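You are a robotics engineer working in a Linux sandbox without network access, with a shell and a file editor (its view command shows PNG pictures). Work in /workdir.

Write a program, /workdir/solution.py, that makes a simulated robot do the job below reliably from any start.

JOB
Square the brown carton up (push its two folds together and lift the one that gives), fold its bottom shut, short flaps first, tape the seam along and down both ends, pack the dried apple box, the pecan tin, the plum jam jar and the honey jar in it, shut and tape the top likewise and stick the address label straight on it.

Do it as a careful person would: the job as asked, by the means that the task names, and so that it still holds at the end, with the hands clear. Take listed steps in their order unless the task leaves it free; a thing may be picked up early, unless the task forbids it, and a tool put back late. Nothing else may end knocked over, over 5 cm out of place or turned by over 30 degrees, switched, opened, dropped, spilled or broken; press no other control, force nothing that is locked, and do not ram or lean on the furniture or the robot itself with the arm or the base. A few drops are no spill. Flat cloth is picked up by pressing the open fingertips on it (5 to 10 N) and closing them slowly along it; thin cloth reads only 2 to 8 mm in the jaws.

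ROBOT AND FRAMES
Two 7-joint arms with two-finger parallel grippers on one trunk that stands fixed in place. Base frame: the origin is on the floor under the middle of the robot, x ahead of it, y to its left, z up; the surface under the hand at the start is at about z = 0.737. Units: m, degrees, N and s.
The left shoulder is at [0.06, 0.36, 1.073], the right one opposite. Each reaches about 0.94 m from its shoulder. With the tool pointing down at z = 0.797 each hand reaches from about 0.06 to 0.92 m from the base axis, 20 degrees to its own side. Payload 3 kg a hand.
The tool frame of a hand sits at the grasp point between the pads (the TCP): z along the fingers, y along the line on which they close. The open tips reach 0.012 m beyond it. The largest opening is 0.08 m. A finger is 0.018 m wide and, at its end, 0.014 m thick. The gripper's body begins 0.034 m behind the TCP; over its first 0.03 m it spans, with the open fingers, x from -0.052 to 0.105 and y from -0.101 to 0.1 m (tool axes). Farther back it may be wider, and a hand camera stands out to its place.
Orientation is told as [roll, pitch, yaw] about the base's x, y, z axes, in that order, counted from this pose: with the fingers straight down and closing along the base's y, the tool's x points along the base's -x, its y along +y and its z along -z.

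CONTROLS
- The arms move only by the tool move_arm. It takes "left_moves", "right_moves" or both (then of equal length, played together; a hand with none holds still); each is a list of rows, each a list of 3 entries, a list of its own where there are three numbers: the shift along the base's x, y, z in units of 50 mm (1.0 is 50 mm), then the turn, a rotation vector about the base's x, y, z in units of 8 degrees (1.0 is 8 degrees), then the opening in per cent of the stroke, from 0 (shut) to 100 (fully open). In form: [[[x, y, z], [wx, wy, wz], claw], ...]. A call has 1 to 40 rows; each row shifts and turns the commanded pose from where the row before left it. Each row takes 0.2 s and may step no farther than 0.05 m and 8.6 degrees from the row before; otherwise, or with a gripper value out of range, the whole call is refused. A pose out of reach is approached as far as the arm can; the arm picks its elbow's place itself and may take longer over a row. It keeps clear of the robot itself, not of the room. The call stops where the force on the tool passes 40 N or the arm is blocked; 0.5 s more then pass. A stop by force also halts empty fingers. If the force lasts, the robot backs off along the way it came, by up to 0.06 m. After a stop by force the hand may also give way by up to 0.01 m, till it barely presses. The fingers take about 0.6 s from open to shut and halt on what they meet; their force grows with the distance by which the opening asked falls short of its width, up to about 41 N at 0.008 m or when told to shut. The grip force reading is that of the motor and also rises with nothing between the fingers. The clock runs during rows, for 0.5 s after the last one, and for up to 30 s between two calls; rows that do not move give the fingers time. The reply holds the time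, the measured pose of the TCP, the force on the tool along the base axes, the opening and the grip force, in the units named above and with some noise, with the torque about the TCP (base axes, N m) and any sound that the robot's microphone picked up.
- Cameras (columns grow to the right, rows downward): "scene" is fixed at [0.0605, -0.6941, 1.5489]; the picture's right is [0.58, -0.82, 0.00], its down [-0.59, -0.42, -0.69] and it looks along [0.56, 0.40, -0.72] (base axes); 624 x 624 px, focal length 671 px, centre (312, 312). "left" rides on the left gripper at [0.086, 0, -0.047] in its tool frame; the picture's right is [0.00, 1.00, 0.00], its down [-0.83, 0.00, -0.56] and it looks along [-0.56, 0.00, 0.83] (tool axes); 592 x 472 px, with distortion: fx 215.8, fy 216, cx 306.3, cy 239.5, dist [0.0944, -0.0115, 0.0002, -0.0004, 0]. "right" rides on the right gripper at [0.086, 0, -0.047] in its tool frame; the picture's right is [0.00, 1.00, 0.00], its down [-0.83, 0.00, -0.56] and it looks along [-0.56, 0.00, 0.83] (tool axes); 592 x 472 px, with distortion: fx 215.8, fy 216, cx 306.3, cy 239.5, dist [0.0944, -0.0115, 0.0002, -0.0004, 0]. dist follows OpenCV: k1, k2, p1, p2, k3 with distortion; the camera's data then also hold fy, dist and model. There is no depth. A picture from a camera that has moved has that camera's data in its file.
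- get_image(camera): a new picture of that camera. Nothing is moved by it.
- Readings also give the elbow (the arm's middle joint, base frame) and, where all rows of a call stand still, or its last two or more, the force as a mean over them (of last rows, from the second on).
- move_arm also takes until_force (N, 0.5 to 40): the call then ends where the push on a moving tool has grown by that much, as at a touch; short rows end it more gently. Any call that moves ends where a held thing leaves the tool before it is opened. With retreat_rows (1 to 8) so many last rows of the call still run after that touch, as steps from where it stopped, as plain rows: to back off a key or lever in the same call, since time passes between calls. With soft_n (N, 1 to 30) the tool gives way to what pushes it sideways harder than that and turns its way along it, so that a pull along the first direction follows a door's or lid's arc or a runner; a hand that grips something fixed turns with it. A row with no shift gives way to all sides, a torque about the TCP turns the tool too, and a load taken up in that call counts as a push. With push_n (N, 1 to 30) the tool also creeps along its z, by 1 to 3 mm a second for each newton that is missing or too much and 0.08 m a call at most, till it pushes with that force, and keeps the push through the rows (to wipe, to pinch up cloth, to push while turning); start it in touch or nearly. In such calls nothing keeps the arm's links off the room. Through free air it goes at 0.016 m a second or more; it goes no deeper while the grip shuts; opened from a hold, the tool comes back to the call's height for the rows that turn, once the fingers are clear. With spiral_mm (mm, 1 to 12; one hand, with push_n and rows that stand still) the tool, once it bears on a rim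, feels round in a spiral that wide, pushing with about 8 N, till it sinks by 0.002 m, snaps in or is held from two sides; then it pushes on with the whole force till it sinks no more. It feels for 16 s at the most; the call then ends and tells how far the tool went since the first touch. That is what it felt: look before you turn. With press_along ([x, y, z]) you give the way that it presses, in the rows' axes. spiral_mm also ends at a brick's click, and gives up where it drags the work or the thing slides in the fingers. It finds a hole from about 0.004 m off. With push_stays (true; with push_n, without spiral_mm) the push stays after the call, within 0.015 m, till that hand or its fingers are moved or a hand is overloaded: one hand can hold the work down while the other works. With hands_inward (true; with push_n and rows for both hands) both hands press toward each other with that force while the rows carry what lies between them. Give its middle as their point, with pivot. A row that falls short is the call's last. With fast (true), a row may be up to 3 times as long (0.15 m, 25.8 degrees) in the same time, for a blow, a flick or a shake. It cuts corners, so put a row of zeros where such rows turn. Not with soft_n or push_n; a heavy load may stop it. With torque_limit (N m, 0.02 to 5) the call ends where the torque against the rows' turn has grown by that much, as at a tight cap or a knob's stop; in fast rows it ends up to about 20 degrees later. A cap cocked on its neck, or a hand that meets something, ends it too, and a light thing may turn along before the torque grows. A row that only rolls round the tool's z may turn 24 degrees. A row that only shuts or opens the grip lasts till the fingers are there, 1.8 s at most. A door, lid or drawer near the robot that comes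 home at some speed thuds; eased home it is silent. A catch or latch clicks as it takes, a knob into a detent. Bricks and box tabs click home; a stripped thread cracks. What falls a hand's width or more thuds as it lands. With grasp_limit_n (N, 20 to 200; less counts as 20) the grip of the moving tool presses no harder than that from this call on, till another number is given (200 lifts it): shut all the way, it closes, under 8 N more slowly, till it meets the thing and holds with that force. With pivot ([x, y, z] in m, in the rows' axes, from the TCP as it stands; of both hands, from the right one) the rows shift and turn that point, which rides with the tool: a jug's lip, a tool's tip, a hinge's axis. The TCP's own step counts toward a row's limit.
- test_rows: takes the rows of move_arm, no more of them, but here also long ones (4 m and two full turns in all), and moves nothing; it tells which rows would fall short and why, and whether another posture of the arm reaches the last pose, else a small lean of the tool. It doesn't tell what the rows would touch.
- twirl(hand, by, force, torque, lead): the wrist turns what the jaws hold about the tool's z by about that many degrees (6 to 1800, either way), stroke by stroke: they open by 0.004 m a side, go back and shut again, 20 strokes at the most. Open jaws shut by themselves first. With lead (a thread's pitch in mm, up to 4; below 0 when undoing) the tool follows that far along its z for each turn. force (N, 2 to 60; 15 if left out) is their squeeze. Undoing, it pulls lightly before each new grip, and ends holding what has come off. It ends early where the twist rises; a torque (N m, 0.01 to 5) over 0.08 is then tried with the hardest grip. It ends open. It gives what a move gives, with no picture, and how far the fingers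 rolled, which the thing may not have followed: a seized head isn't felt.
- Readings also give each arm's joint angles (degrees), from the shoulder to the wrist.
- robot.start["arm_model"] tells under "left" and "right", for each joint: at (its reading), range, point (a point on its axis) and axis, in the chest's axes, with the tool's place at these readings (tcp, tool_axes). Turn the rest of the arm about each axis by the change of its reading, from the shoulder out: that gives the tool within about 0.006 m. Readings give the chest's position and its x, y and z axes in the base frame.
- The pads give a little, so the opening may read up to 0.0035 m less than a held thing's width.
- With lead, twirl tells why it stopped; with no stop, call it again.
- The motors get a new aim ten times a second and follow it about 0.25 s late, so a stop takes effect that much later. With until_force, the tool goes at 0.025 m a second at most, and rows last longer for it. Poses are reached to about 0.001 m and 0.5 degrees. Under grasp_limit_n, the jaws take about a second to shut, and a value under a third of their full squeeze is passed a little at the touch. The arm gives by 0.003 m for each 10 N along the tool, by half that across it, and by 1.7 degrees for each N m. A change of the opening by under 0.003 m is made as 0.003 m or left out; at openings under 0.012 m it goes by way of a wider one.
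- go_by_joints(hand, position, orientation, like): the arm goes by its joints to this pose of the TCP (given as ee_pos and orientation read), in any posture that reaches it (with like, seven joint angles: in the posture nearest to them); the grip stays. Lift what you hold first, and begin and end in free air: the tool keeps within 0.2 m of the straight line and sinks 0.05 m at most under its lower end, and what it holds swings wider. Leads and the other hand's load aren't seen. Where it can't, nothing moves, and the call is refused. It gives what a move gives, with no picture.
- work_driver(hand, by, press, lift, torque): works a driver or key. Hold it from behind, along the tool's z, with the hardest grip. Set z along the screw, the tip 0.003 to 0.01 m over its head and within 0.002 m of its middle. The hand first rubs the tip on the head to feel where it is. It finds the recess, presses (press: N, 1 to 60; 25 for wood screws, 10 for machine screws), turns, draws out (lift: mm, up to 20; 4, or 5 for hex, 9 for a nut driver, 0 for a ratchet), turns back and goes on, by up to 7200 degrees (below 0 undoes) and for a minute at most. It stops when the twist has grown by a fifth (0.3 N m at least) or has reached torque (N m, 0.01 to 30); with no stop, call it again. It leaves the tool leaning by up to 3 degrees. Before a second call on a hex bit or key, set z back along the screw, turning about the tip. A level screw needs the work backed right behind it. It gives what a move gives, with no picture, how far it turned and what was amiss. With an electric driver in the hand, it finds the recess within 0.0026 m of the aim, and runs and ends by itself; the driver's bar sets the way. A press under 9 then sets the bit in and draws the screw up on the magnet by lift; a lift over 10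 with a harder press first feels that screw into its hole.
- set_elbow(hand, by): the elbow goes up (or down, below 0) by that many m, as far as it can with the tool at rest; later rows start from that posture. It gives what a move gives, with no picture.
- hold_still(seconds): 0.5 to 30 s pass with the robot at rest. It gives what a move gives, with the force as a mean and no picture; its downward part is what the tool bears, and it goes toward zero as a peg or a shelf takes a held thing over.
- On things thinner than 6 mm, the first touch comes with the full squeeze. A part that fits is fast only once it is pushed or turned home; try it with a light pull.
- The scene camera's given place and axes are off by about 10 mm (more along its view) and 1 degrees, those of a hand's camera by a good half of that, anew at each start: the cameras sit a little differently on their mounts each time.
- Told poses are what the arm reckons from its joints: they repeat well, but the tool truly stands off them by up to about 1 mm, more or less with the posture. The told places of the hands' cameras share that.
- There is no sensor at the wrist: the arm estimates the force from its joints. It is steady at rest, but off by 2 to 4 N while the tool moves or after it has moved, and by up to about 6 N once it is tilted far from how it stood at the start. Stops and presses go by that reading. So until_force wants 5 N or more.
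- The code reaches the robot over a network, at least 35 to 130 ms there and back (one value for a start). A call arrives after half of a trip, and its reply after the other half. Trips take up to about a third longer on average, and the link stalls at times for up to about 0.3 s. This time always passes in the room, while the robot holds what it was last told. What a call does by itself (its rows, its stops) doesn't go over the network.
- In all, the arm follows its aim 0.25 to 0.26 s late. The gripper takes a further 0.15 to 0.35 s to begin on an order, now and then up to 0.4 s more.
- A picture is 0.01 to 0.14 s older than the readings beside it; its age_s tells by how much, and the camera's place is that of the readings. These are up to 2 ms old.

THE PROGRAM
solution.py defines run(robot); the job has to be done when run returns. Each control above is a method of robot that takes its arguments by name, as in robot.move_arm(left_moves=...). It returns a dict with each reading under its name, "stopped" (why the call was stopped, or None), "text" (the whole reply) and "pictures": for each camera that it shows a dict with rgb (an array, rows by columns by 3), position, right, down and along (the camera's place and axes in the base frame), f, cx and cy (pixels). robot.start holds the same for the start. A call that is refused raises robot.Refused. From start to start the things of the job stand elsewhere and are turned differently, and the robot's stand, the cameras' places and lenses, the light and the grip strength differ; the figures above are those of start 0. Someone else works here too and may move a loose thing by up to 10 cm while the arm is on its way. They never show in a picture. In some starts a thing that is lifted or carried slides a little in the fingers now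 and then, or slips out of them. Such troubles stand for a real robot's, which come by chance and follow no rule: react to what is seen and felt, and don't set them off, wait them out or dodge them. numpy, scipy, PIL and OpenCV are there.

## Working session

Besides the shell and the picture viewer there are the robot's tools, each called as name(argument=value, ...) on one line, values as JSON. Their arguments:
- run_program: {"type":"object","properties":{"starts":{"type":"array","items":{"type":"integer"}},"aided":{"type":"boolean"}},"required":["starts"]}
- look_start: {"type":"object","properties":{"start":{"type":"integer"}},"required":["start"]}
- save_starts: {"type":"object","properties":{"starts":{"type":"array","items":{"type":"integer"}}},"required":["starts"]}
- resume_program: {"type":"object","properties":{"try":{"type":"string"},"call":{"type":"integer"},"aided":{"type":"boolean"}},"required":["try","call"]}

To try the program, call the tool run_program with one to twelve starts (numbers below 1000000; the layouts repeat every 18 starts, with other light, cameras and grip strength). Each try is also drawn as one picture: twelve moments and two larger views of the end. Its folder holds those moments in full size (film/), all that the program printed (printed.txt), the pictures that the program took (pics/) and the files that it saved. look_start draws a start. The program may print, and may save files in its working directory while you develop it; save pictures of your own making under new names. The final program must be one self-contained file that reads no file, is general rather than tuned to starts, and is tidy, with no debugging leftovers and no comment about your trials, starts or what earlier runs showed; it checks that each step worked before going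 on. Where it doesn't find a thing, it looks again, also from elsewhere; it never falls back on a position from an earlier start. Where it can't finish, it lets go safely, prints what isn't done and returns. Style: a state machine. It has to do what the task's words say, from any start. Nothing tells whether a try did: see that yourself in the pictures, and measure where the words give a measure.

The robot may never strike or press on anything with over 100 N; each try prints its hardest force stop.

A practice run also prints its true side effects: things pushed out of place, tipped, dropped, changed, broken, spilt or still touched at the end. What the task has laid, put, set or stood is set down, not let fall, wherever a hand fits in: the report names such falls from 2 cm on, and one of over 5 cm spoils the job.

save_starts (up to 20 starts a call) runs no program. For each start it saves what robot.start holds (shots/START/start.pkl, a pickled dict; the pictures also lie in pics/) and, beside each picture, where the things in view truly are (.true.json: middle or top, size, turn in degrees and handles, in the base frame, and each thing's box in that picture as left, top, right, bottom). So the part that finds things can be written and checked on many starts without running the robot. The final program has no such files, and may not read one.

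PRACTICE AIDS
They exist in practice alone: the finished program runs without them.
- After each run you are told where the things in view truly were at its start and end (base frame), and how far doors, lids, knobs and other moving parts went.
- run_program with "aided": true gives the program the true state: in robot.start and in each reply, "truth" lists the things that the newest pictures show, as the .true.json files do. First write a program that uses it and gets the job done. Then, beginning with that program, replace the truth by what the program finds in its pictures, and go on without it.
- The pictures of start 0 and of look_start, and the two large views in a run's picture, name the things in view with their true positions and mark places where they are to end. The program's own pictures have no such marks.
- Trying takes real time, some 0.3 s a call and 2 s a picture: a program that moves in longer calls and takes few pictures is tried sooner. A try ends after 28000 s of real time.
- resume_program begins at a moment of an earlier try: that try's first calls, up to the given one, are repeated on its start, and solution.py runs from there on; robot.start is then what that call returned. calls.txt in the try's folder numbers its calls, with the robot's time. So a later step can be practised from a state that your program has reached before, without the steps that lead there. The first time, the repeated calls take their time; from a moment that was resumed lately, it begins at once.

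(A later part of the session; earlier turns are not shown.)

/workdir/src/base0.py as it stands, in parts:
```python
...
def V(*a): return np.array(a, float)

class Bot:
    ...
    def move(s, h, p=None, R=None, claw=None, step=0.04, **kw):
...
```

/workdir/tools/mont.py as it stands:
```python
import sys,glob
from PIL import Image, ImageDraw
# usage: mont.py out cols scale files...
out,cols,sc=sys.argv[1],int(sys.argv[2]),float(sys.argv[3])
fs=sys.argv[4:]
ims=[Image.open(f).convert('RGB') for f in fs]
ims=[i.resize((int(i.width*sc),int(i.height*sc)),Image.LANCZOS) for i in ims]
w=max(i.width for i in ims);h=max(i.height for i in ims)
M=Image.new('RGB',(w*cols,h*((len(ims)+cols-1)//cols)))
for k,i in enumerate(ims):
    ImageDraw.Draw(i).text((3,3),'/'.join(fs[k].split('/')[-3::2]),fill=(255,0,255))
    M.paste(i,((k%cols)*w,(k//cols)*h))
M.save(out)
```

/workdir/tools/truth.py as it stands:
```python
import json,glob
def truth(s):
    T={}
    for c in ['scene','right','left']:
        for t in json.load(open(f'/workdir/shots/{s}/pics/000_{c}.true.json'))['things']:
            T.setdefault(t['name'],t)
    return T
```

View /workdir/view/a.png

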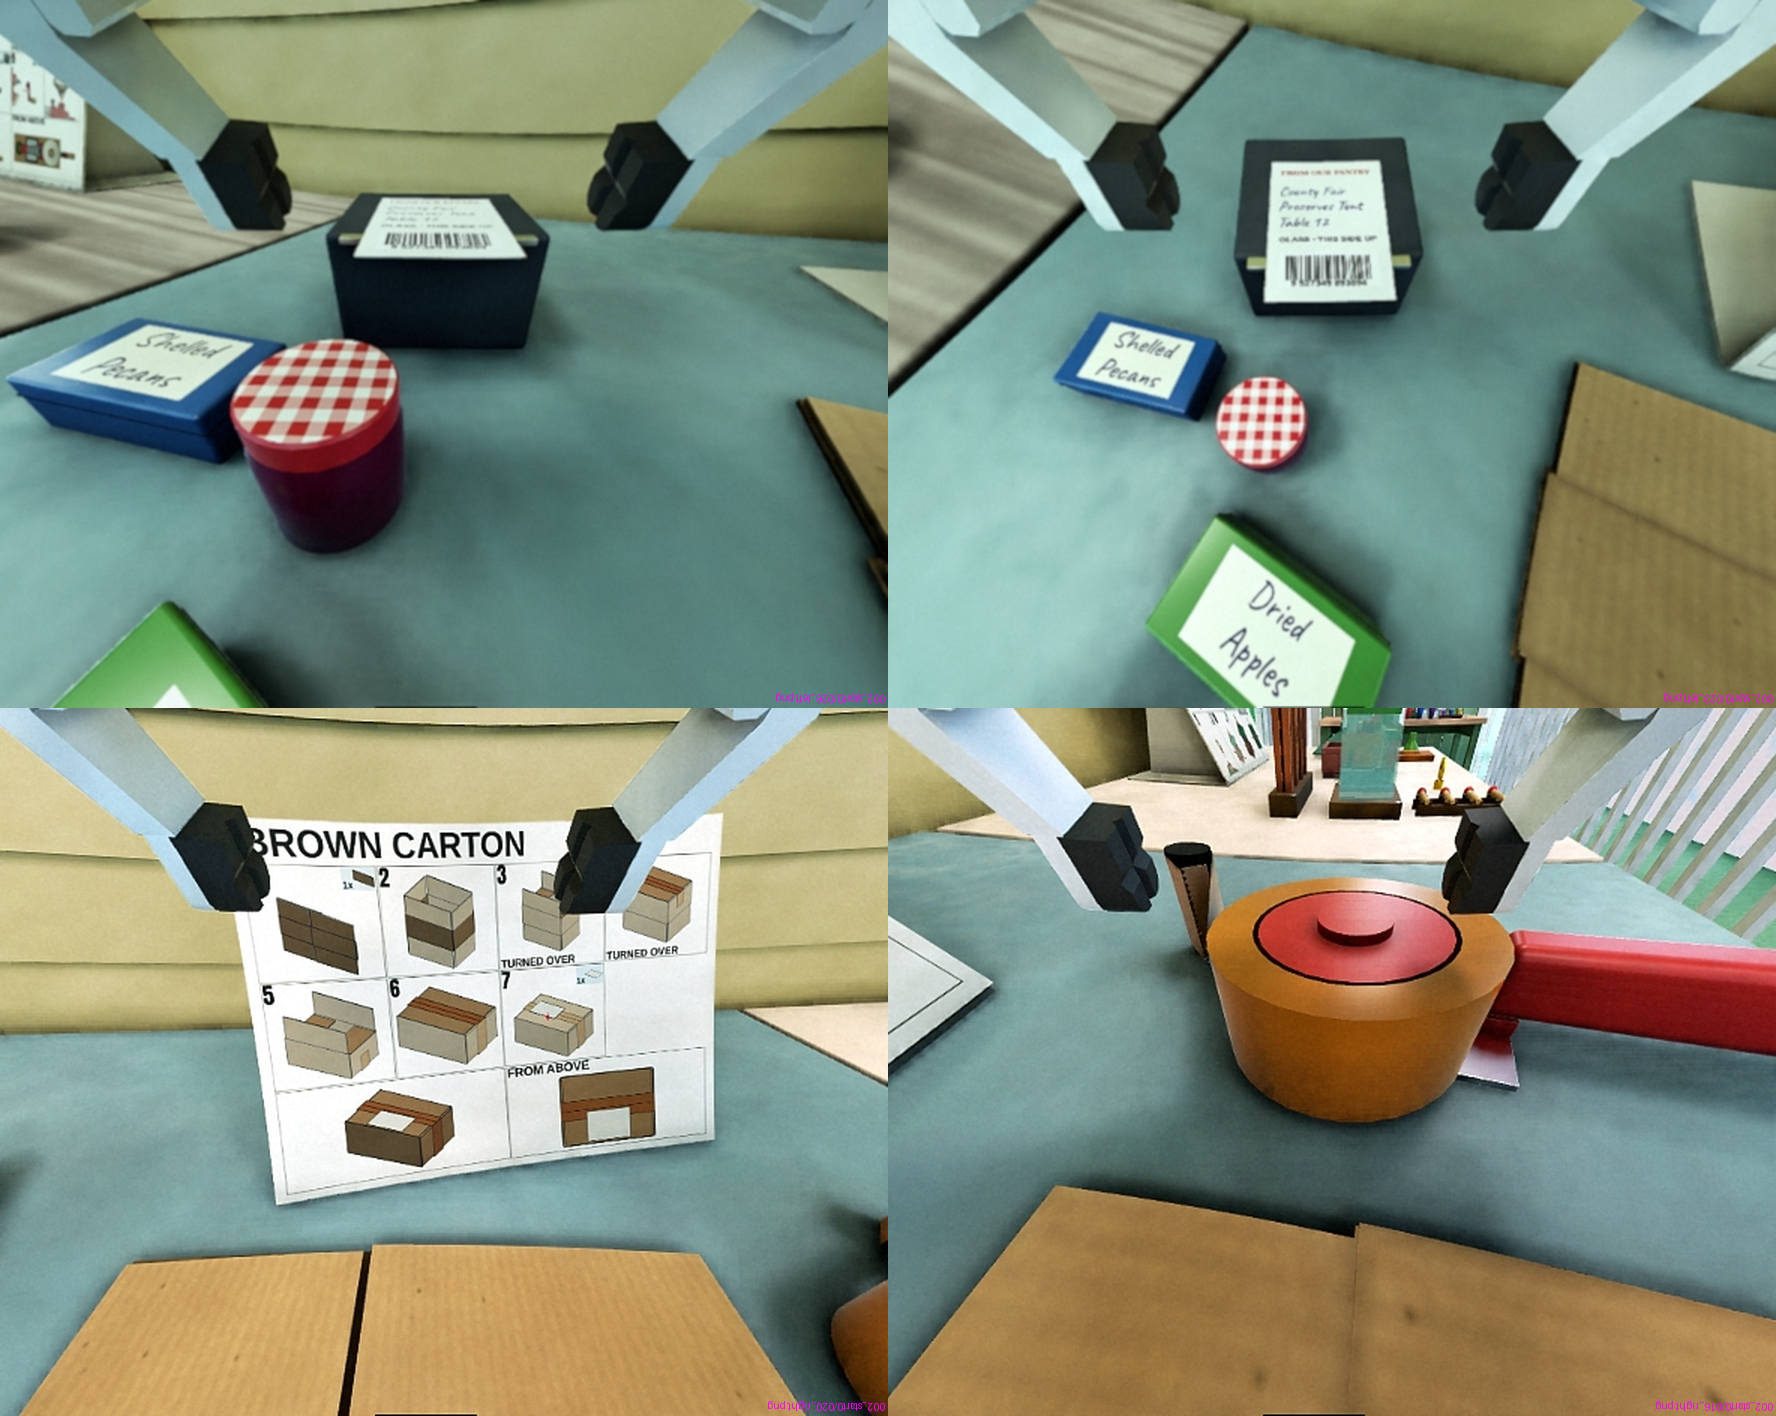

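```bash
cd /workdir; cat >> src/base0.py <<'E'
CAM = V(0.086,0,-0.047)
CAMR = np.array([[0,1,0],[-0.828,0,-0.561],[-0.561,0,0.828]]).T
def look_pose(c, target, down_hint):
    a = np.array(target,float)-c; a/=np.linalg.norm(a)
    d = np.array(down_hint,float); d -= a*(a@d); d/=np.linalg.norm(d)
    r = np.cross(d,a)
    R = Rot.from_matrix(np.array([r,d,a]).T @ CAMR.T).as_matrix()
    return np.array(c)-R@CAM, R
E
cat src/base0.py > solution.py; cat >> solution.py <<'E'
def run(robot):
    b = Bot(robot)
    def pic(h): return robot.get_image(camera=h)
    def look(c,t,d):
        p,R=look_pose(V(*c),t,d); b.move('right',p,R); pic('right')
    look([0.72,-0.68,0.90],[0.72,-0.68,0.7],[0,-1,0])
    look([0.72,-0.68,0.875],[0.72,-0.68,0.7],[0,-1,0])
    look([0.72,-0.665,0.865],[0.72,-0.675,0.77],[0,-1,0])
    look([0.75,-0.60,0.85],[0.72,-0.68,0.77],[0,-1,0])
    look([0.75,-0.61,0.81],[0.72,-0.68,0.77],[0,-1,0])
    look([0.75,-0.61,0.95],[0.72,-0.68,0.77],[0,-1,0])
    look([0.59,-0.62,0.95],[0.59,-0.62,0.77],[0,-1,0])
    look([0.70,-0.68,0.95],[0.70,-0.68,0.77],[1,0,0])
    look([0.70,-0.80,0.95],[0.72,-0.68,0.77],[0,1,0])
    look([0.70,-0.78,0.82],[0.72,-0.68,0.77],[0,1,0])
    look([0.70,-0.80,0.99],[0.72,-0.68,0.77],[0,1,0])
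    look([0.60,-0.68,1.05],[0.70,-0.68,0.77],[1,0,0])
    look([0.70,-0.43,0.93],[0.87,-0.43,0.89],[0,0,1])
E
```

```text
(no output)
```

run_program(starts=[0], aided=true)

```text
start 0: the program ran to its end; ended at 28 s after 26 calls; force stops 0; side effects: none; picture: runs/003_start0/film.png
truly, at the start (base frame, m): brown carton middle [0.626, -0.223, 0.739], turned -100.0 degrees; dried apple box middle [0.572, 0.027, 0.754], turned -103.0 degrees; brown carton inside top [0.582, -0.215, 0.826], turned -100.0 degrees; pecan tin middle [0.679, 0.162, 0.752], turned -87.0 degrees; plum jam jar middle [0.661, 0.063, 0.766], turned 106.0 degrees; honey jar middle [0.492, 0.071, 0.766], turned 81.0 degrees; address label middle [0.788, 0.063, 0.812], turned -72.0 degrees; brown carton back wall middle [0.596, -0.39, 0.749], turned to 178.0 degrees (shut 90.0, open 0.0); brown carton back bottom flap middle [0.503, -0.374, 0.749], turned to 0.0 degrees (shut 90.0, open 0.0); brown carton right wall middle [0.59, -0.425, 0.742], turned to 2.0 degrees (shut 90.0, open 0.0); brown carton right bottom flap middle [0.501, -0.409, 0.742], turned to -0.0 degrees (shut 90.0, open 0.0); brown carton back top flap middle [0.688, -0.407, 0.749], turned to 0.0 degrees (shut 90.0, open 0.0); brown carton front bottom flap middle [0.533, -0.207, 0.739], turned to 0.0 degrees (shut 90.0, open 0.0); brown carton left wall middle [0.632, -0.189, 0.746], turned to 2.0 degrees (shut 90.0, open 0.0); brown carton right top flap middle [0.678, -0.441, 0.742], turned to -0.0 degrees (shut 90.0, open 0.0); brown carton left bottom flap middle [0.543, -0.173, 0.746], turned to 0.0 degrees (shut 90.0, open 0.0)
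truly, at the end (base frame, m): brown carton middle [0.626, -0.223, 0.739], turned -100.0 degrees; dried apple box middle [0.572, 0.027, 0.754], turned -103.0 degrees; pecan tin middle [0.679, 0.162, 0.752], turned -87.0 degrees; plum jam jar middle [0.661, 0.063, 0.766], turned 106.0 degrees; honey jar middle [0.492, 0.071, 0.766], turned 81.0 degrees; address label middle [0.788, 0.063, 0.812], turned -72.0 degrees; leaflet middle [0.899, -0.431, 0.87], turned -90.0 degrees; brown carton back top flap middle [0.688, -0.407, 0.749], turned to 0.0 degrees (shut 90.0, open 0.0); brown carton right top flap middle [0.678, -0.441, 0.742], turned to -0.0 degrees (shut 90.0, open 0.0); brown carton back wall middle [0.596, -0.39, 0.749], turned to 178.0 degrees (shut 90.0, open 0.0); brown carton right wall middle [0.59, -0.425, 0.742], turned to 2.0 degrees (shut 90.0, open 0.0); brown carton front top flap middle [0.718, -0.24, 0.739], turned to 0.0 degrees (shut 90.0, open 0.0); brown carton left top flap middle [0.72, -0.205, 0.746], turned to 0.0 degrees (shut 90.0, open 0.0); red tape gun middle [0.584, -0.607, 0.766], turned -16.0 degrees; brown carton left wall middle [0.632, -0.189, 0.746], turned to 2.0 degrees (shut 90.0, open 0.0); brown carton back bottom flap middle [0.503, -0.374, 0.749], turned to 0.0 degrees (shut 90.0, open 0.0)
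truly, parts that move: brown carton back wall turns from 90 (shut) to 0 (open) degrees: 178 at the start, 178 to 178 on the way, 178 at the end; brown carton back bottom flap turns from 90 (shut) to 0 (open) degrees: 0 at the start, 0 to 0 on the way, 0 at the end; brown carton right wall turns from 90 (shut) to 0 (open) degrees: 2 at the start, 2 to 2 on the way, 2 at the end; brown carton right bottom flap turns from 90 (shut) to 0 (open) degrees: -0 at the start, -0 to -0 on the way, -0 at the end; brown carton back top flap turns from 90 (shut) to 0 (open) degrees: 0 at the start, 0 to 0 on the way, 0 at the end; brown carton front bottom flap turns from 90 (shut) to 0 (open) degrees: 0 at the start, 0 to 0 on the way, 0 at the end; brown carton left wall turns from 90 (shut) to 0 (open) degrees: 2 at the start, 2 to 2 on the way, 2 at the end; brown carton right top flap turns from 90 (shut) to 0 (open) degrees: -0 at the start, -0 to -0 on the way, -0 at the end
move right [ 0.72  -0.725  0.813] -> [ 0.7114 -0.7069  0.8224] [1.2, 32.8, -85.6] [1.2, 0.1, -2.5] None [] 3.4
move right [ 0.72  -0.725  0.788] -> [ 0.7108 -0.7072  0.8205] [1.2, 32.8, -85.6] [0.6, -0.9, -0.8] None [] 4.5
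move right [ 0.72  -0.719  0.783] -> [ 0.7158 -0.7147  0.7928] [0.6, 29.5, -88.7] [-1.0, 0.1, -0.2] None [] 5.5
move right [ 0.738 -0.692  0.819] -> [ 0.7342 -0.6944  0.8164] [-18.9, -5.8, -87.9] [-1.2, 1.4, -1.1] None [] 7.3
move right [ 0.741 -0.707  0.799] -> [ 0.7342 -0.6941  0.8167] [-19.0, -5.7, -87.4] [-0.3, -1.5, -1.7] None [] 8.2
move right [ 0.739 -0.683  0.886] -> [ 0.7388 -0.6822  0.8853] [-9.9, 12.7, -92.1] [1.9, 0.1, -2.5] None [] 9.5
move right [ 0.59  -0.665  0.863] -> [ 0.5896 -0.6657  0.8633] [0.3, 34.2, -90.3] [0.8, 0.9, -1.9] None [] 11.3
move right [ 0.745 -0.68   0.863] -> [ 0.6664 -0.672   0.8631] [-0.5, 33.9, -45.2] [0.7, 0.1, -0.8] None [] 13.5
move right [ 0.705 -0.714  0.902] -> [ 0.7044 -0.7139  0.9037] [-6.3, 1.1, 90.1] [-0.1, 0.1, -1.5] None [] 18.1
move right [ 0.701 -0.682  0.818] -> [ 0.7006 -0.6817  0.817 ] [-23.8, -25.6, 100.9] [1.3, -0.4, 0.1] None [] 19.8
move right [ 0.705 -0.719  0.935] -> [ 0.7057 -0.7187  0.9356] [-5.2, 5.4, 89.6] [-0.8, 1.8, -2.4] None [] 21.6
move right [ 0.672 -0.68   0.983] -> [ 0.6717 -0.6798  0.9828] [-0.5, 14.5, -0.5] [-0.7, -0.6, -1.2] None [] 24.8
move right [ 0.795 -0.43   0.954] -> [ 0.7942 -0.4317  0.9536] [-0.4, -42.5, 0.8] [1.2, 1.3, 0.6] None [] 27.7
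```

```bash
cd /workdir; P=runs/003_start0/pics; ls $P/*.png | tr '\n' ' '; F=($(ls $P/*right.png)); python3 tools/mont.py view/a.png 2 1.5 ${F[3]} ${F[4]} ${F[10]} ${F[13]}
```

```text
runs/003_start0/pics/000_left.png runs/003_start0/pics/000_right.png runs/003_start0/pics/000_scene.png runs/003_start0/pics/002_right.png runs/003_start0/pics/004_right.png runs/003_start0/pics/007_right.png runs/003_start0/pics/009_right.png runs/003_start0/pics/011_right.png runs/003_start0/pics/013_right.png runs/003_start0/pics/016_right.png runs/003_start0/pics/018_right.png runs/003_start0/pics/021_right.png runs/003_start0/pics/023_right.png runs/003_start0/pics/025_right.png runs/003_start0/pics/028_right.png runs/003_start0/pics/030_right.png 
```

View /workdir/view/a.png

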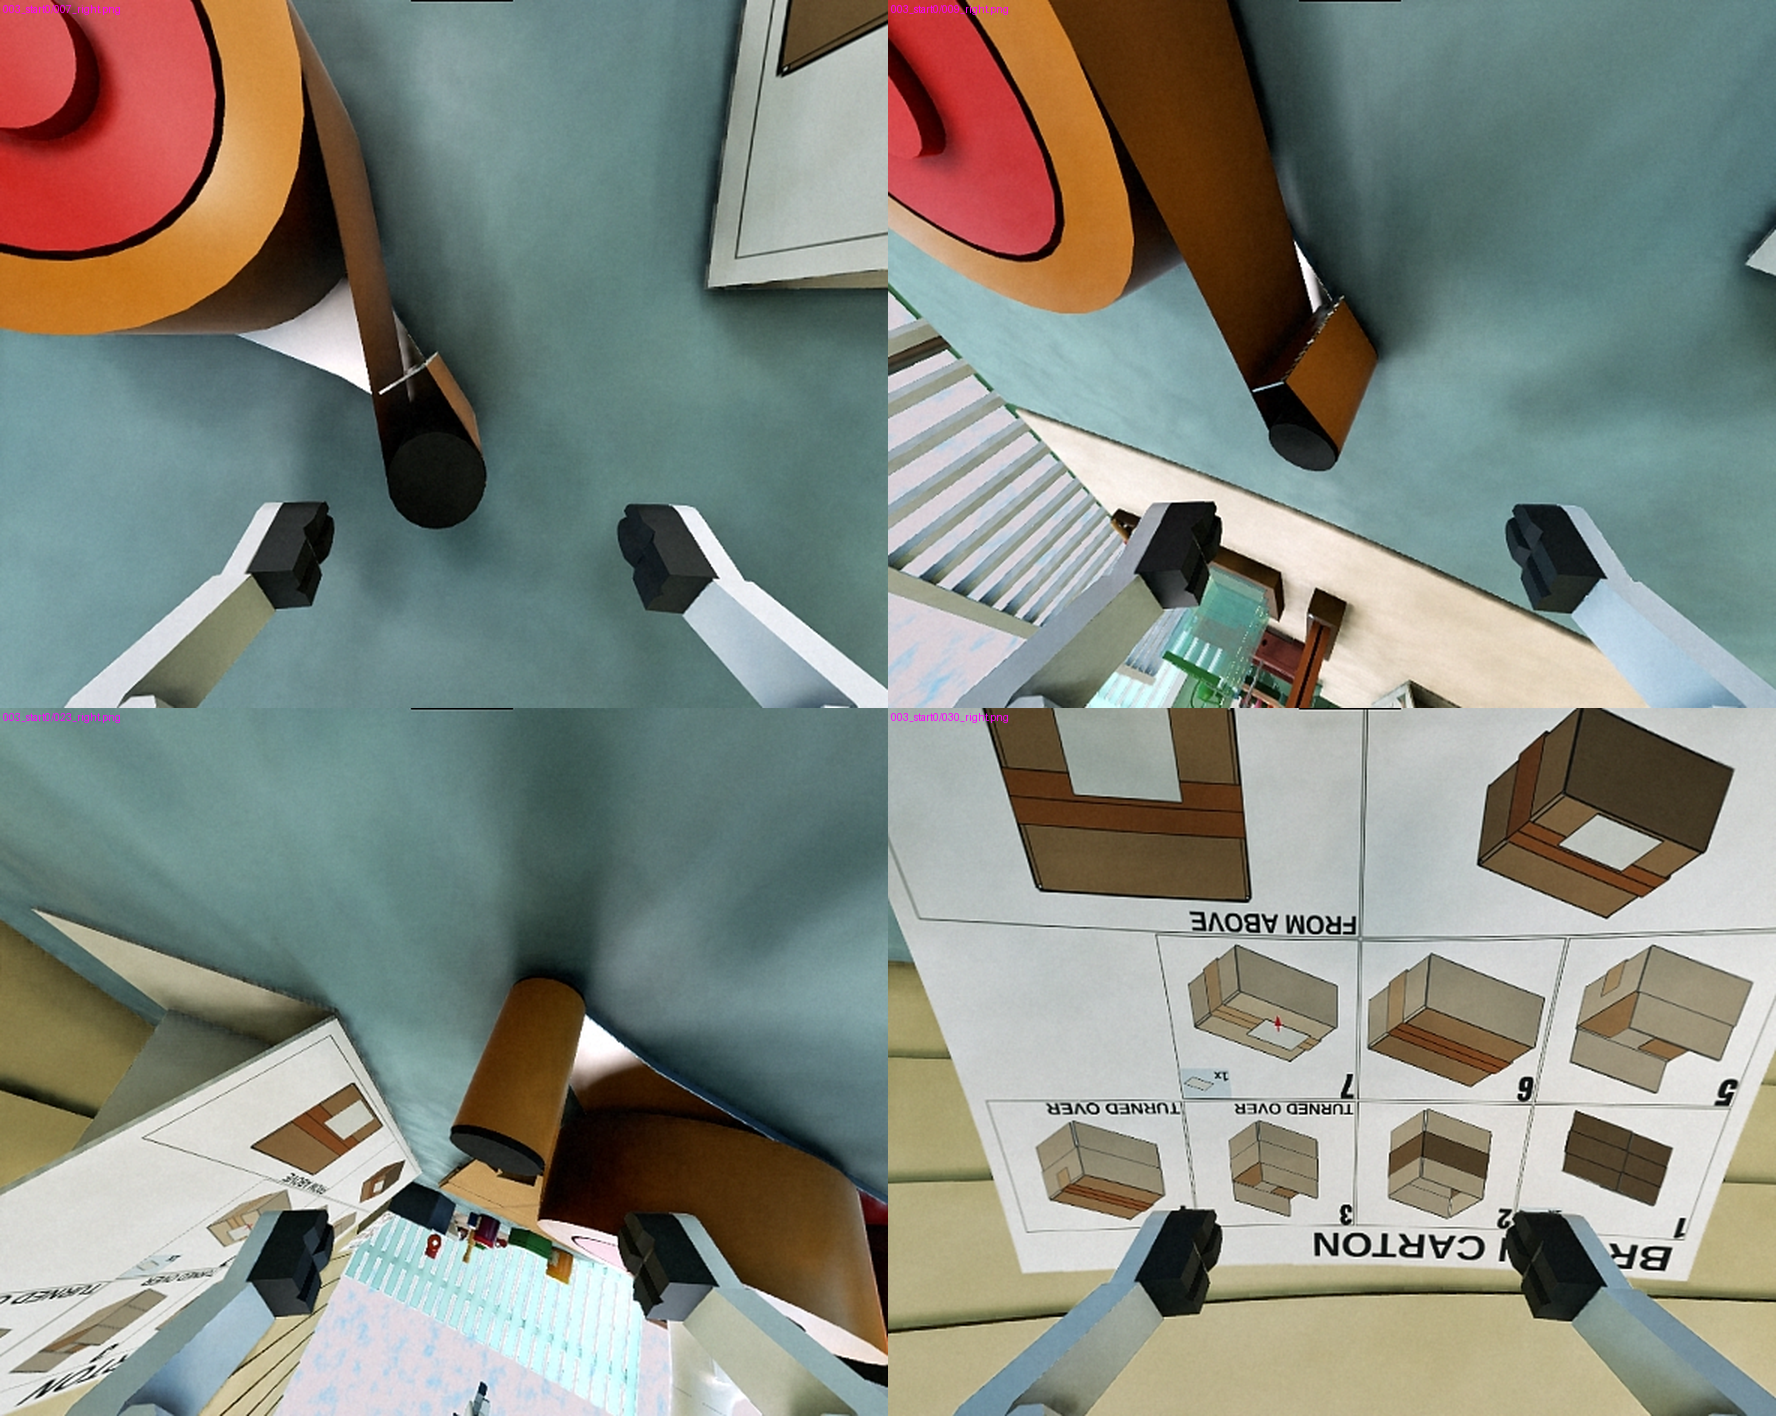

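```bash
cd /workdir; cat > tools/cam.py <<'E'
import json, numpy as np, cv2
def load(path):
    d=json.load(open(path.replace('.png','.json')))
    d={k:(np.array(v,float) if isinstance(v,list) else v) for k,v in d.items()}
    d['rgb']=cv2.imread(path)[:,:,::-1].copy()
    return d
def project(p,X):
    X=np.asarray(X,float)-p['position']
    z=X@p['along']; x=X@p['right']/z; y=X@p['down']/z
    if 'dist' in p:
        k1,k2,p1,p2,k3=p['dist']; r2=x*x+y*y; g=1+k1*r2+k2*r2*r2+k3*r2**3
        bad=(r2>5)|(z<0)
        x,y=x*g+2*p1*x*y+p2*(r2+2*x*x), y*g+p1*(r2+2*y*y)+2*p2*x*y
        x=np.where(bad,99,x)
    return np.stack([p['cx']+p['f']*x,p['cy']+p.get('fy',p['f'])*y],-1)
def rectify(p,o,ex,ey,xr,yr,res,grid=0.01):
    xs=np.arange(xr[0],xr[1],res); ys=np.arange(yr[1],yr[0],-res)
    X=np.array(o)+xs[None,:,None]*np.array(ex)+ys[:,None,None]*np.array(ey)
    uv=project(p,X).astype(np.float32)
    im=cv2.remap(p['rgb'],uv[...,0],uv[...,1],cv2.INTER_CUBIC)
    if grid:
        ov=im.copy()
        for g in np.arange(np.ceil(xr[0]/grid),xr[1]/grid):
            c=int(round((g*grid-xr[0])/res)); cv2.line(ov,(c,0),(c,len(ys)),(255,255,255),1)
            if g%2==0: cv2.putText(im,str(int(round(g*grid*1000))),(c-10,12),0,0.4,(255,0,255),1);cv2.putText(ov,str(int(round(g*grid*1000))),(c-10,12),0,0.4,(255,0,255),1)
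        for g in np.arange(np.ceil(yr[0]/grid),yr[1]/grid):
            c=int(round((yr[1]-g*grid)/res)); cv2.line(ov,(0,c),(len(xs),c),(255,255,255),1)
            if g%2==0: cv2.putText(im,str(int(round(g*grid*1000))),(0,c+4),0,0.4,(255,0,255),1);cv2.putText(ov,str(int(round(g*grid*1000))),(0,c+4),0,0.4,(255,0,255),1)
        im=cv2.addWeighted(im,0.7,ov,0.3,0)
    return im
def save(path,im): cv2.imwrite(path,im[:,:,::-1] if im.ndim==3 else im)
E
python3 -c "
import sys; sys.path.insert(0,'tools')
from cam import *
a=np.radians(-16); ex=[np.cos(a),np.sin(a),0]; ey=[-np.sin(a),np.cos(a),0]
P='runs/003_start0/pics/'
A=rectify(load(P+'016_right.png'),[0.584,-0.607,0.792],ex,ey,(-0.18,0.18),(-0.08,0.08),0.0003)
B=rectify(load(P+'007_right.png'),[0.584,-0.607,0.793],ex,ey,(0.09,0.18),(-0.08,0.0),0.00015)
C=rectify(load(P+'002_right.png'),[0.584,-0.607,0.793],ex,ey,(0.09,0.18),(-0.08,0.0),0.00015)
save('view/a.png',np.vstack([A[:,:1200],np.hstack([B[:,:600],C[:,:600]])]))
"
```

```text
(no output)
```

View /workdir/view/a.png

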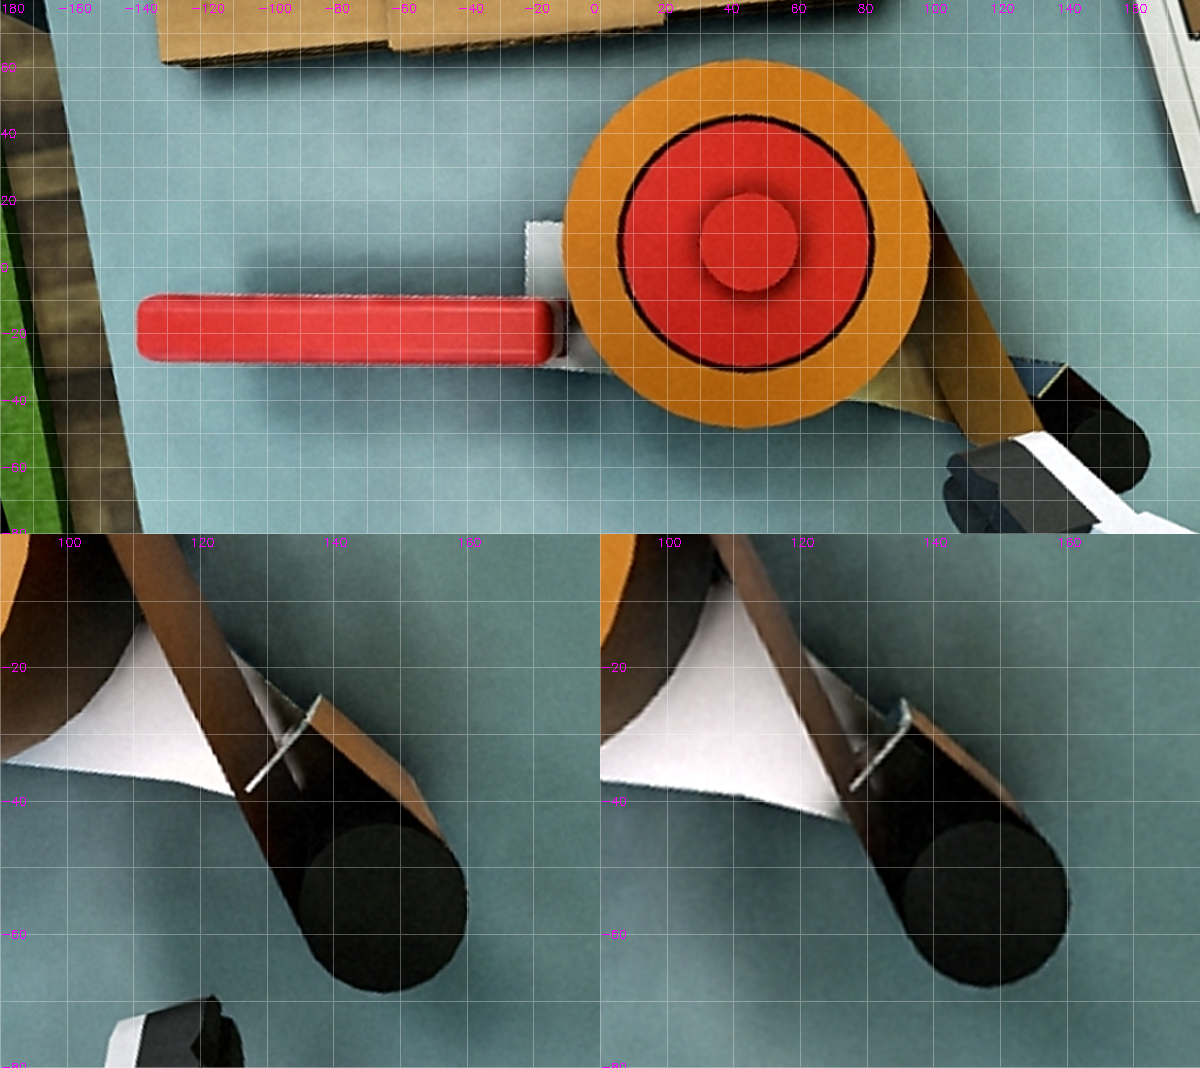

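```bash
cd /workdir
cat > src/dev.py <<'E'
import numpy as np, cv2, json, pickle, os
from scipy.spatial.transform import Rotation as Rot
np.set_printoptions(precision=4, suppress=True, linewidth=200)
DOWN = np.diag([-1.0, 1.0, -1.0])
X,Y,Z = np.eye(3)
def rot(a, deg):
    a = np.asarray(a, float)
    return Rot.from_rotvec(a/np.linalg.norm(a)*np.radians(deg)).as_matrix()
def rpy2R(o): return Rot.from_euler('xyz', o, degrees=True).as_matrix() @ DOWN
def R2rpy(R): return Rot.from_matrix(R @ DOWN).as_euler('xyz', degrees=True)
def V(*a): return np.array(a, float)
def unit(v): return np.array(v,float)/np.linalg.norm(v)
def cosd(a): return np.cos(np.radians(a))
def sind(a): return np.sin(np.radians(a))
def tool(z, x):
    z=unit(z); x=unit(x-z*(z@x)); return np.array([x,np.cross(z,x),z]).T
def angle(A,B): return np.degrees(Rot.from_matrix(A@B.T).magnitude())
CAM = V(0.086,0,-0.047)
CAMR = np.array([[0,1,0],[-0.828,0,-0.561],[-0.561,0,0.828]]).T
def look_pose(c, target, down_hint):
    a = unit(np.array(target,float)-c)
    d = np.array(down_hint,float); d = unit(d-a*(a@d))
    R = Rot.from_matrix(np.array([np.cross(d,a),d,a]).T @ CAMR.T).as_matrix()
    return np.array(c)-R@CAM, R
def log(*a):
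    with open('log.txt','a') as f: print(*a,file=f)
H=('left','right')
class Bot:
    def __init__(s, robot):
        s.r = robot; s.last = robot.start; s.n=0; s.T={}
        s.claw = {h: min(100, robot.start[h+'_grip_width']/0.08*100) if robot.start[h+'_gripper_force']<8 else 0 for h in H}
        s.take(robot.start); s.n=0
    def take(s,r):
        s.last=r; s.n+=1
        tr=r.get('truth') or []
        if isinstance(tr,dict): tr=tr['things']
        s.fresh={t['name']:t for t in tr}; s.T.update(s.fresh)
        return r
    def pos(s, h): return np.array(s.last[h+'_ee_pos'])
    def R(s, h): return rpy2R(s.last[h+'_orientation'])
    def F(s, h): return np.array(s.last[h+'_force'])
    def state(s,h):
        l=s.last
        return f"{h[0].upper()} p{l[h+'_ee_pos']} o{l[h+'_orientation']} F{l[h+'_force']} M{l[h+'_moment']} w{l[h+'_grip_width']}"
    def angles(s):
        return ' '.join(''.join(w[0] for w in n.split()[2:])+'=%d'%t['now'] for n,t in sorted(s.fresh.items()) if 'now' in t and 'carton' in n)
    def thing(s,n):
        t=s.fresh.get(n)
        return f"{n}:{t['centre']} y{t['yaw']} t{t['tilt']}" if t else n+':-'
    def path(s, step=0.04, turn=7.5, claw=None, tag='', **kw):
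        P={h:kw.pop(h) for h in H if h in kw}
        P={h:([v] if isinstance(v,tuple) else list(v)) for h,v in P.items()}
        if claw is not None:
            for h in P: s.claw[h]=claw[h] if isinstance(claw,dict) else claw
        cur={h:(s.pos(h),s.R(h)) for h in P}; seq=[]
        for k in range(max(len(v) for v in P.values())):
            nx={h:P[h][min(k,len(P[h])-1)] for h in P}
            nx={h:(cur[h][0] if v[0] is None else np.array(v[0],float),cur[h][1] if v[1] is None else v[1]) for h,v in nx.items()}
            n=int(max([1]+[np.ceil(np.linalg.norm(nx[h][0]-cur[h][0])/step-1e-6) for h in P]+[np.ceil(angle(nx[h][1],cur[h][1])/turn-1e-6) for h in P]))
            for i in range(1,n+1):
                seq.append({h:(cur[h][0]+(nx[h][0]-cur[h][0])*i/n, Rot.from_rotvec(Rot.from_matrix(nx[h][1]@cur[h][1].T).as_rotvec()*i/n).as_matrix()@cur[h][1]) for h in P})
            cur=nx
        for a in range(0,len(seq),40):
            rows={}
            for h in P:
                p,R=s.pos(h),s.R(h); rr=[]
                for q in seq[a:a+40]:
                    dp=(q[h][0]-p); dr=Rot.from_matrix(q[h][1]@R.T).as_rotvec()
                    dp*=min(1,0.0495/(np.linalg.norm(dp)+1e-9)); dr*=min(1,np.radians(8.5)/(np.linalg.norm(dr)+1e-9))
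                    rr.append([(dp/0.05).tolist(),(np.degrees(dr)/8).tolist(),float(s.claw[h])]); p=p+dp; R=Rot.from_rotvec(dr).as_matrix()@R
                rows[h+'_moves']=rr
            s.take(s.r.move_arm(**rows,**kw))
            if s.last['stopped']: break
        s.report(tag,P,cur)
        return s.last
    def report(s,tag,hands,cur=None):
        head=s.last['text'].split('\nt:')[0].replace('\n',' | ')
        extra=[l for l in s.last['text'].split('\n') if 'sound' in l or 'heard' in l]
        log(f"#{s.n} {tag} [{head[:230]}]",extra or '',s.angles())
        for h in hands: log('    ',s.state(h), ('err %.1fmm %.1fdeg'%(1000*np.linalg.norm(cur[h][0]-s.pos(h)),angle(cur[h][1],s.R(h)))) if cur else '')
    def move(s,h,p=None,R=None,**kw): return s.path(**{h:(p,R)},**kw)
    def grip(s,claw,*hands,**kw):
        for h in hands: s.claw[h]=claw
        s.take(s.r.move_arm(**{h+'_moves':[[[0,0,0],[0,0,0],claw]]*2 for h in hands},**kw)); s.report('grip',hands)
    def still(s,t,*hands):
        s.take(s.r.hold_still(seconds=t)); s.report('still',hands)
    def pic(s,c='scene',tag=''):
        r=s.take(s.r.get_image(camera=c)); log(f"#{s.n} pic {c} {tag}",s.angles(),s.thing('brown carton'),s.thing('red tape gun')); return r['pictures'][c]
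    def joints(s,h): return s.last[h+'_joint angles']
E
cat > exp/e1.py <<'E'
def run(robot):
    b=Bot(robot)
    c=V(*b.T['brown carton']['centre']); z0=c[2]-0.002
    yaw=-100.3; u=V(cosd(yaw),sind(yaw),0); f=np.cross(Z,u)   # u: to the right, f: forward
    o=V(c[0],c[1],z0)
    Lp=o-u*(0.12+0.009)+Z*0.0135; Rp=o+u*(0.29+0.009)+Z*0.0135
    RL=tool(-Z,-u); RR=tool(-Z,-u)
    b.path(left=(Lp-u*0.01+Z*0.1,RL),right=(Rp+u*0.01+Z*0.1,RR),claw=50)
    b.path(left=(Lp-u*0.01,RL),right=(Rp+u*0.01,RR),step=0.02)
    b.move('left',Lp); b.pic()
    b.move('right',Rp-u*0.02,until_force=6); b.report('',['left']); b.pic()
    p0=b.pos('right')
    b.still(1,'left','right')
    b.move('right',tag='zero')
    for th in (5,10,20,30,45):
        d=0.167*((cosd(th)-cosd(2))*u+(sind(th)-sind(2))*Z)
        b.move('right',p0+d-u*0.001,RR,step=0.004,tag=str(th)); b.report('',['left']); b.pic()
    b.move('right',b.pos('right')+u*0.03,step=0.004);b.pic()
    b.move('right',b.pos('right')+Z*0.05);b.pic()
    b.still(5); b.pic()
E
cat src/dev.py exp/e1.py > solution.py
```

```text
(no output)
```

run_program(starts=[0], aided=true)

```text
start 0: the program crashed; ended at 6 s after 4 calls; force stops 0; side effects: none; picture: runs/004_start0/film.png
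truly, at the start (base frame, m): brown carton middle [0.626, -0.223, 0.739], turned -100.0 degrees; dried apple box middle [0.572, 0.027, 0.754], turned -103.0 degrees; brown carton inside top [0.582, -0.215, 0.826], turned -100.0 degrees; pecan tin middle [0.679, 0.162, 0.752], turned -87.0 degrees; plum jam jar middle [0.661, 0.063, 0.766], turned 106.0 degrees; honey jar middle [0.492, 0.071, 0.766], turned 81.0 degrees; address label middle [0.788, 0.063, 0.812], turned -72.0 degrees; brown carton back wall middle [0.596, -0.39, 0.749], turned to 178.0 degrees (shut 90.0, open 0.0); brown carton back bottom flap middle [0.503, -0.374, 0.749], turned to 0.0 degrees (shut 90.0, open 0.0); brown carton right wall middle [0.59, -0.425, 0.742], turned to 2.0 degrees (shut 90.0, open 0.0); brown carton right bottom flap middle [0.501, -0.409, 0.742], turned to -0.0 degrees (shut 90.0, open 0.0); brown carton back top flap middle [0.688, -0.407, 0.749], turned to 0.0 degrees (shut 90.0, open 0.0); brown carton front bottom flap middle [0.533, -0.207, 0.739], turned to 0.0 degrees (shut 90.0, open 0.0); brown carton left wall middle [0.632, -0.189, 0.746], turned to 2.0 degrees (shut 90.0, open 0.0); brown carton right top flap middle [0.678, -0.441, 0.742], turned to -0.0 degrees (shut 90.0, open 0.0); brown carton left bottom flap middle [0.543, -0.173, 0.746], turned to 0.0 degrees (shut 90.0, open 0.0)
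truly, at the end (base frame, m): brown carton middle [0.626, -0.223, 0.739], turned -100.0 degrees; dried apple box middle [0.572, 0.027, 0.754], turned -103.0 degrees; pecan tin middle [0.679, 0.162, 0.752], turned -87.0 degrees; plum jam jar middle [0.661, 0.063, 0.766], turned 106.0 degrees; honey jar middle [0.492, 0.071, 0.766], turned 81.0 degrees; address label middle [0.788, 0.063, 0.812], turned -72.0 degrees; red tape gun middle [0.584, -0.608, 0.766], turned -16.0 degrees; brown carton left wall middle [0.632, -0.189, 0.746], turned to 2.0 degrees (shut 90.0, open 0.0); brown carton left bottom flap middle [0.543, -0.173, 0.746], turned to 0.0 degrees (shut 90.0, open 0.0); brown carton left top flap middle [0.72, -0.205, 0.746], turned to 0.0 degrees (shut 90.0, open 0.0); brown carton right bottom flap middle [0.501, -0.409, 0.742], turned to -0.0 degrees (shut 90.0, open 0.0); brown carton back wall middle [0.596, -0.39, 0.749], turned to 178.0 degrees (shut 90.0, open 0.0); brown carton front bottom flap middle [0.533, -0.207, 0.739], turned to 0.0 degrees (shut 90.0, open 0.0); brown carton front top flap middle [0.718, -0.24, 0.739], turned to 0.0 degrees (shut 90.0, open 0.0); brown carton back bottom flap middle [0.503, -0.374, 0.749], turned to 0.0 degrees (shut 90.0, open 0.0); brown carton back top flap middle [0.688, -0.407, 0.749], turned to 0.0 degrees (shut 90.0, open 0.0)
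truly, parts that move: brown carton back wall turns from 90 (shut) to 0 (open) degrees: 178 at the start, 178 to 178 on the way, 178 at the end; brown carton back bottom flap turns from 90 (shut) to 0 (open) degrees: 0 at the start, 0 to 0 on the way, 0 at the end; brown carton right wall turns from 90 (shut) to 0 (open) degrees: 2 at the start, 2 to 2 on the way, 2 at the end; brown carton right bottom flap turns from 90 (shut) to 0 (open) degrees: -0 at the start, -0 to -0 on the way, -0 at the end; brown carton back top flap turns from 90 (shut) to 0 (open) degrees: 0 at the start, 0 to 0 on the way, 0 at the end; brown carton front bottom flap turns from 90 (shut) to 0 (open) degrees: 0 at the start, 0 to 0 on the way, 0 at the end; brown carton left wall turns from 90 (shut) to 0 (open) degrees: 2 at the start, 2 to 2 on the way, 2 at the end; brown carton right top flap turns from 90 (shut) to 0 (open) degrees: -0 at the start, -0 to -0 on the way, -0 at the end
Traceback (most recent call last):
  File "solution.py", line 100, in run
    b.move('right',Rp-u*0.02,until_force=6); b.report('',['left']); b.pic()
    ~~~~~~^^^^^^^^^^^^^^^^^^^^^^^^^^^^^^^^^
  File "solution.py", line 81, in move
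    def move(s,h,p=None,R=None,**kw): return s.path(**{h:(p,R)},**kw)
                                             ~~~~~~^^^^^^^^^^^^^^^^^^
  File "solution.py", line 55, in path
    cur={h:(s.pos(h),s.R(h)) for h in P}; seq=[]
            ~~~~~^^^
  File "solution.py", line 39, in pos
    def pos(s, h): return np.array(s.last[h+'_ee_pos'])
                                   ~~~~~~^^^^^^^^^^^^^
KeyError: 'right_ee_pos'
```

```bash
cd /workdir; sed -i 's/s.last=r; s.n+=1/s.last={**s.last,**r}; s.n+=1/' src/dev.py; cat src/dev.py exp/e1.py > solution.py; cat > tools/last.sh <<'E'
#!/bin/bash
ls -d /workdir/runs/* | sort | tail -1
E
chmod +x tools/last.sh
```

```text
(no output)
```

run_program(starts=[0], aided=true)

```text
start 0: the program ran to its end; ended at 28 s after 24 calls; force stops 0; side effects: none; picture: runs/005_start0/film.png
truly, at the start (base frame, m): brown carton middle [0.626, -0.223, 0.739], turned -100.0 degrees; dried apple box middle [0.572, 0.027, 0.754], turned -103.0 degrees; brown carton inside top [0.582, -0.215, 0.826], turned -100.0 degrees; pecan tin middle [0.679, 0.162, 0.752], turned -87.0 degrees; plum jam jar middle [0.661, 0.063, 0.766], turned 106.0 degrees; honey jar middle [0.492, 0.071, 0.766], turned 81.0 degrees; address label middle [0.788, 0.063, 0.812], turned -72.0 degrees; brown carton back wall middle [0.596, -0.39, 0.749], turned to 178.0 degrees (shut 90.0, open 0.0); brown carton back bottom flap middle [0.503, -0.374, 0.749], turned to 0.0 degrees (shut 90.0, open 0.0); brown carton right wall middle [0.59, -0.425, 0.742], turned to 2.0 degrees (shut 90.0, open 0.0); brown carton right bottom flap middle [0.501, -0.409, 0.742], turned to -0.0 degrees (shut 90.0, open 0.0); brown carton back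 top flap middle [0.688, -0.407, 0.749], turned to 0.0 degrees (shut 90.0, open 0.0); brown carton front bottom flap middle [0.533, -0.207, 0.739], turned to 0.0 degrees (shut 90.0, open 0.0); brown carton left wall middle [0.632, -0.189, 0.746], turned to 2.0 degrees (shut 90.0, open 0.0); brown carton right top flap middle [0.678, -0.441, 0.742], turned to -0.0 degrees (shut 90.0, open 0.0); brown carton left bottom flap middle [0.543, -0.173, 0.746], turned to 0.0 degrees (shut 90.0, open 0.0)
truly, at the end (base frame, m): brown carton middle [0.624, -0.223, 0.739], turned -100.0 degrees; dried apple box middle [0.572, 0.027, 0.754], turned -103.0 degrees; brown carton inside top [0.58, -0.215, 0.826], turned -100.0 degrees; pecan tin middle [0.679, 0.162, 0.752], turned -87.0 degrees; plum jam jar middle [0.661, 0.063, 0.766], turned 106.0 degrees; honey jar middle [0.492, 0.071, 0.766], turned 81.0 degrees; address label middle [0.788, 0.063, 0.812], turned -72.0 degrees; brown carton left wall middle [0.631, -0.188, 0.746], turned to 2.0 degrees (shut 90.0, open 0.0); brown carton left top flap middle [0.719, -0.204, 0.746], turned to 0.1 degrees (shut 90.0, open 0.0); brown carton left bottom flap middle [0.542, -0.172, 0.746], turned to 0.1 degrees (shut 90.0, open 0.0); brown carton front top flap middle [0.717, -0.239, 0.739], turned to 0.0 degrees (shut 90.0, open 0.0); brown carton front bottom flap middle [0.532, -0.206, 0.739], turned to -0.0 degrees (shut 90.0, open 0.0); brown carton right wall middle [0.588, -0.425, 0.742], turned to 2.0 degrees (shut 90.0, open 0.0); red tape gun middle [0.584, -0.608, 0.766], turned -16.0 degrees; brown carton back wall middle [0.594, -0.39, 0.749], turned to 178.0 degrees (shut 90.0, open 0.0); brown carton right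 top flap middle [0.677, -0.44, 0.742], turned to -0.1 degrees (shut 90.0, open 0.0)
truly, parts that move: brown carton back wall turns from 90 (shut) to 0 (open) degrees: 178 at the start, 178 to 178 on the way, 178 at the end; brown carton back bottom flap turns from 90 (shut) to 0 (open) degrees: 0 at the start, 0 to 0.2 on the way, 0.2 at the end; brown carton right wall turns from 90 (shut) to 0 (open) degrees: 2 at the start, 2 to 2 on the way, 2 at the end; brown carton right bottom flap turns from 90 (shut) to 0 (open) degrees: -0 at the start, -0 to -0 on the way, -0 at the end; brown carton back top flap turns from 90 (shut) to 0 (open) degrees: 0 at the start, 0 to 0.2 on the way, 0.2 at the end; brown carton front bottom flap turns from 90 (shut) to 0 (open) degrees: 0 at the start, 0 to 0 on the way, -0 at the end; brown carton left wall turns from 90 (shut) to 0 (open) degrees: 2 at the start, 2 to 2 on the way, 2 at the end; brown carton right top flap turns from 90 (shut) to 0 (open) degrees: -0 at the start, -0.1 to -0 on the way, -0.1 at the end
```

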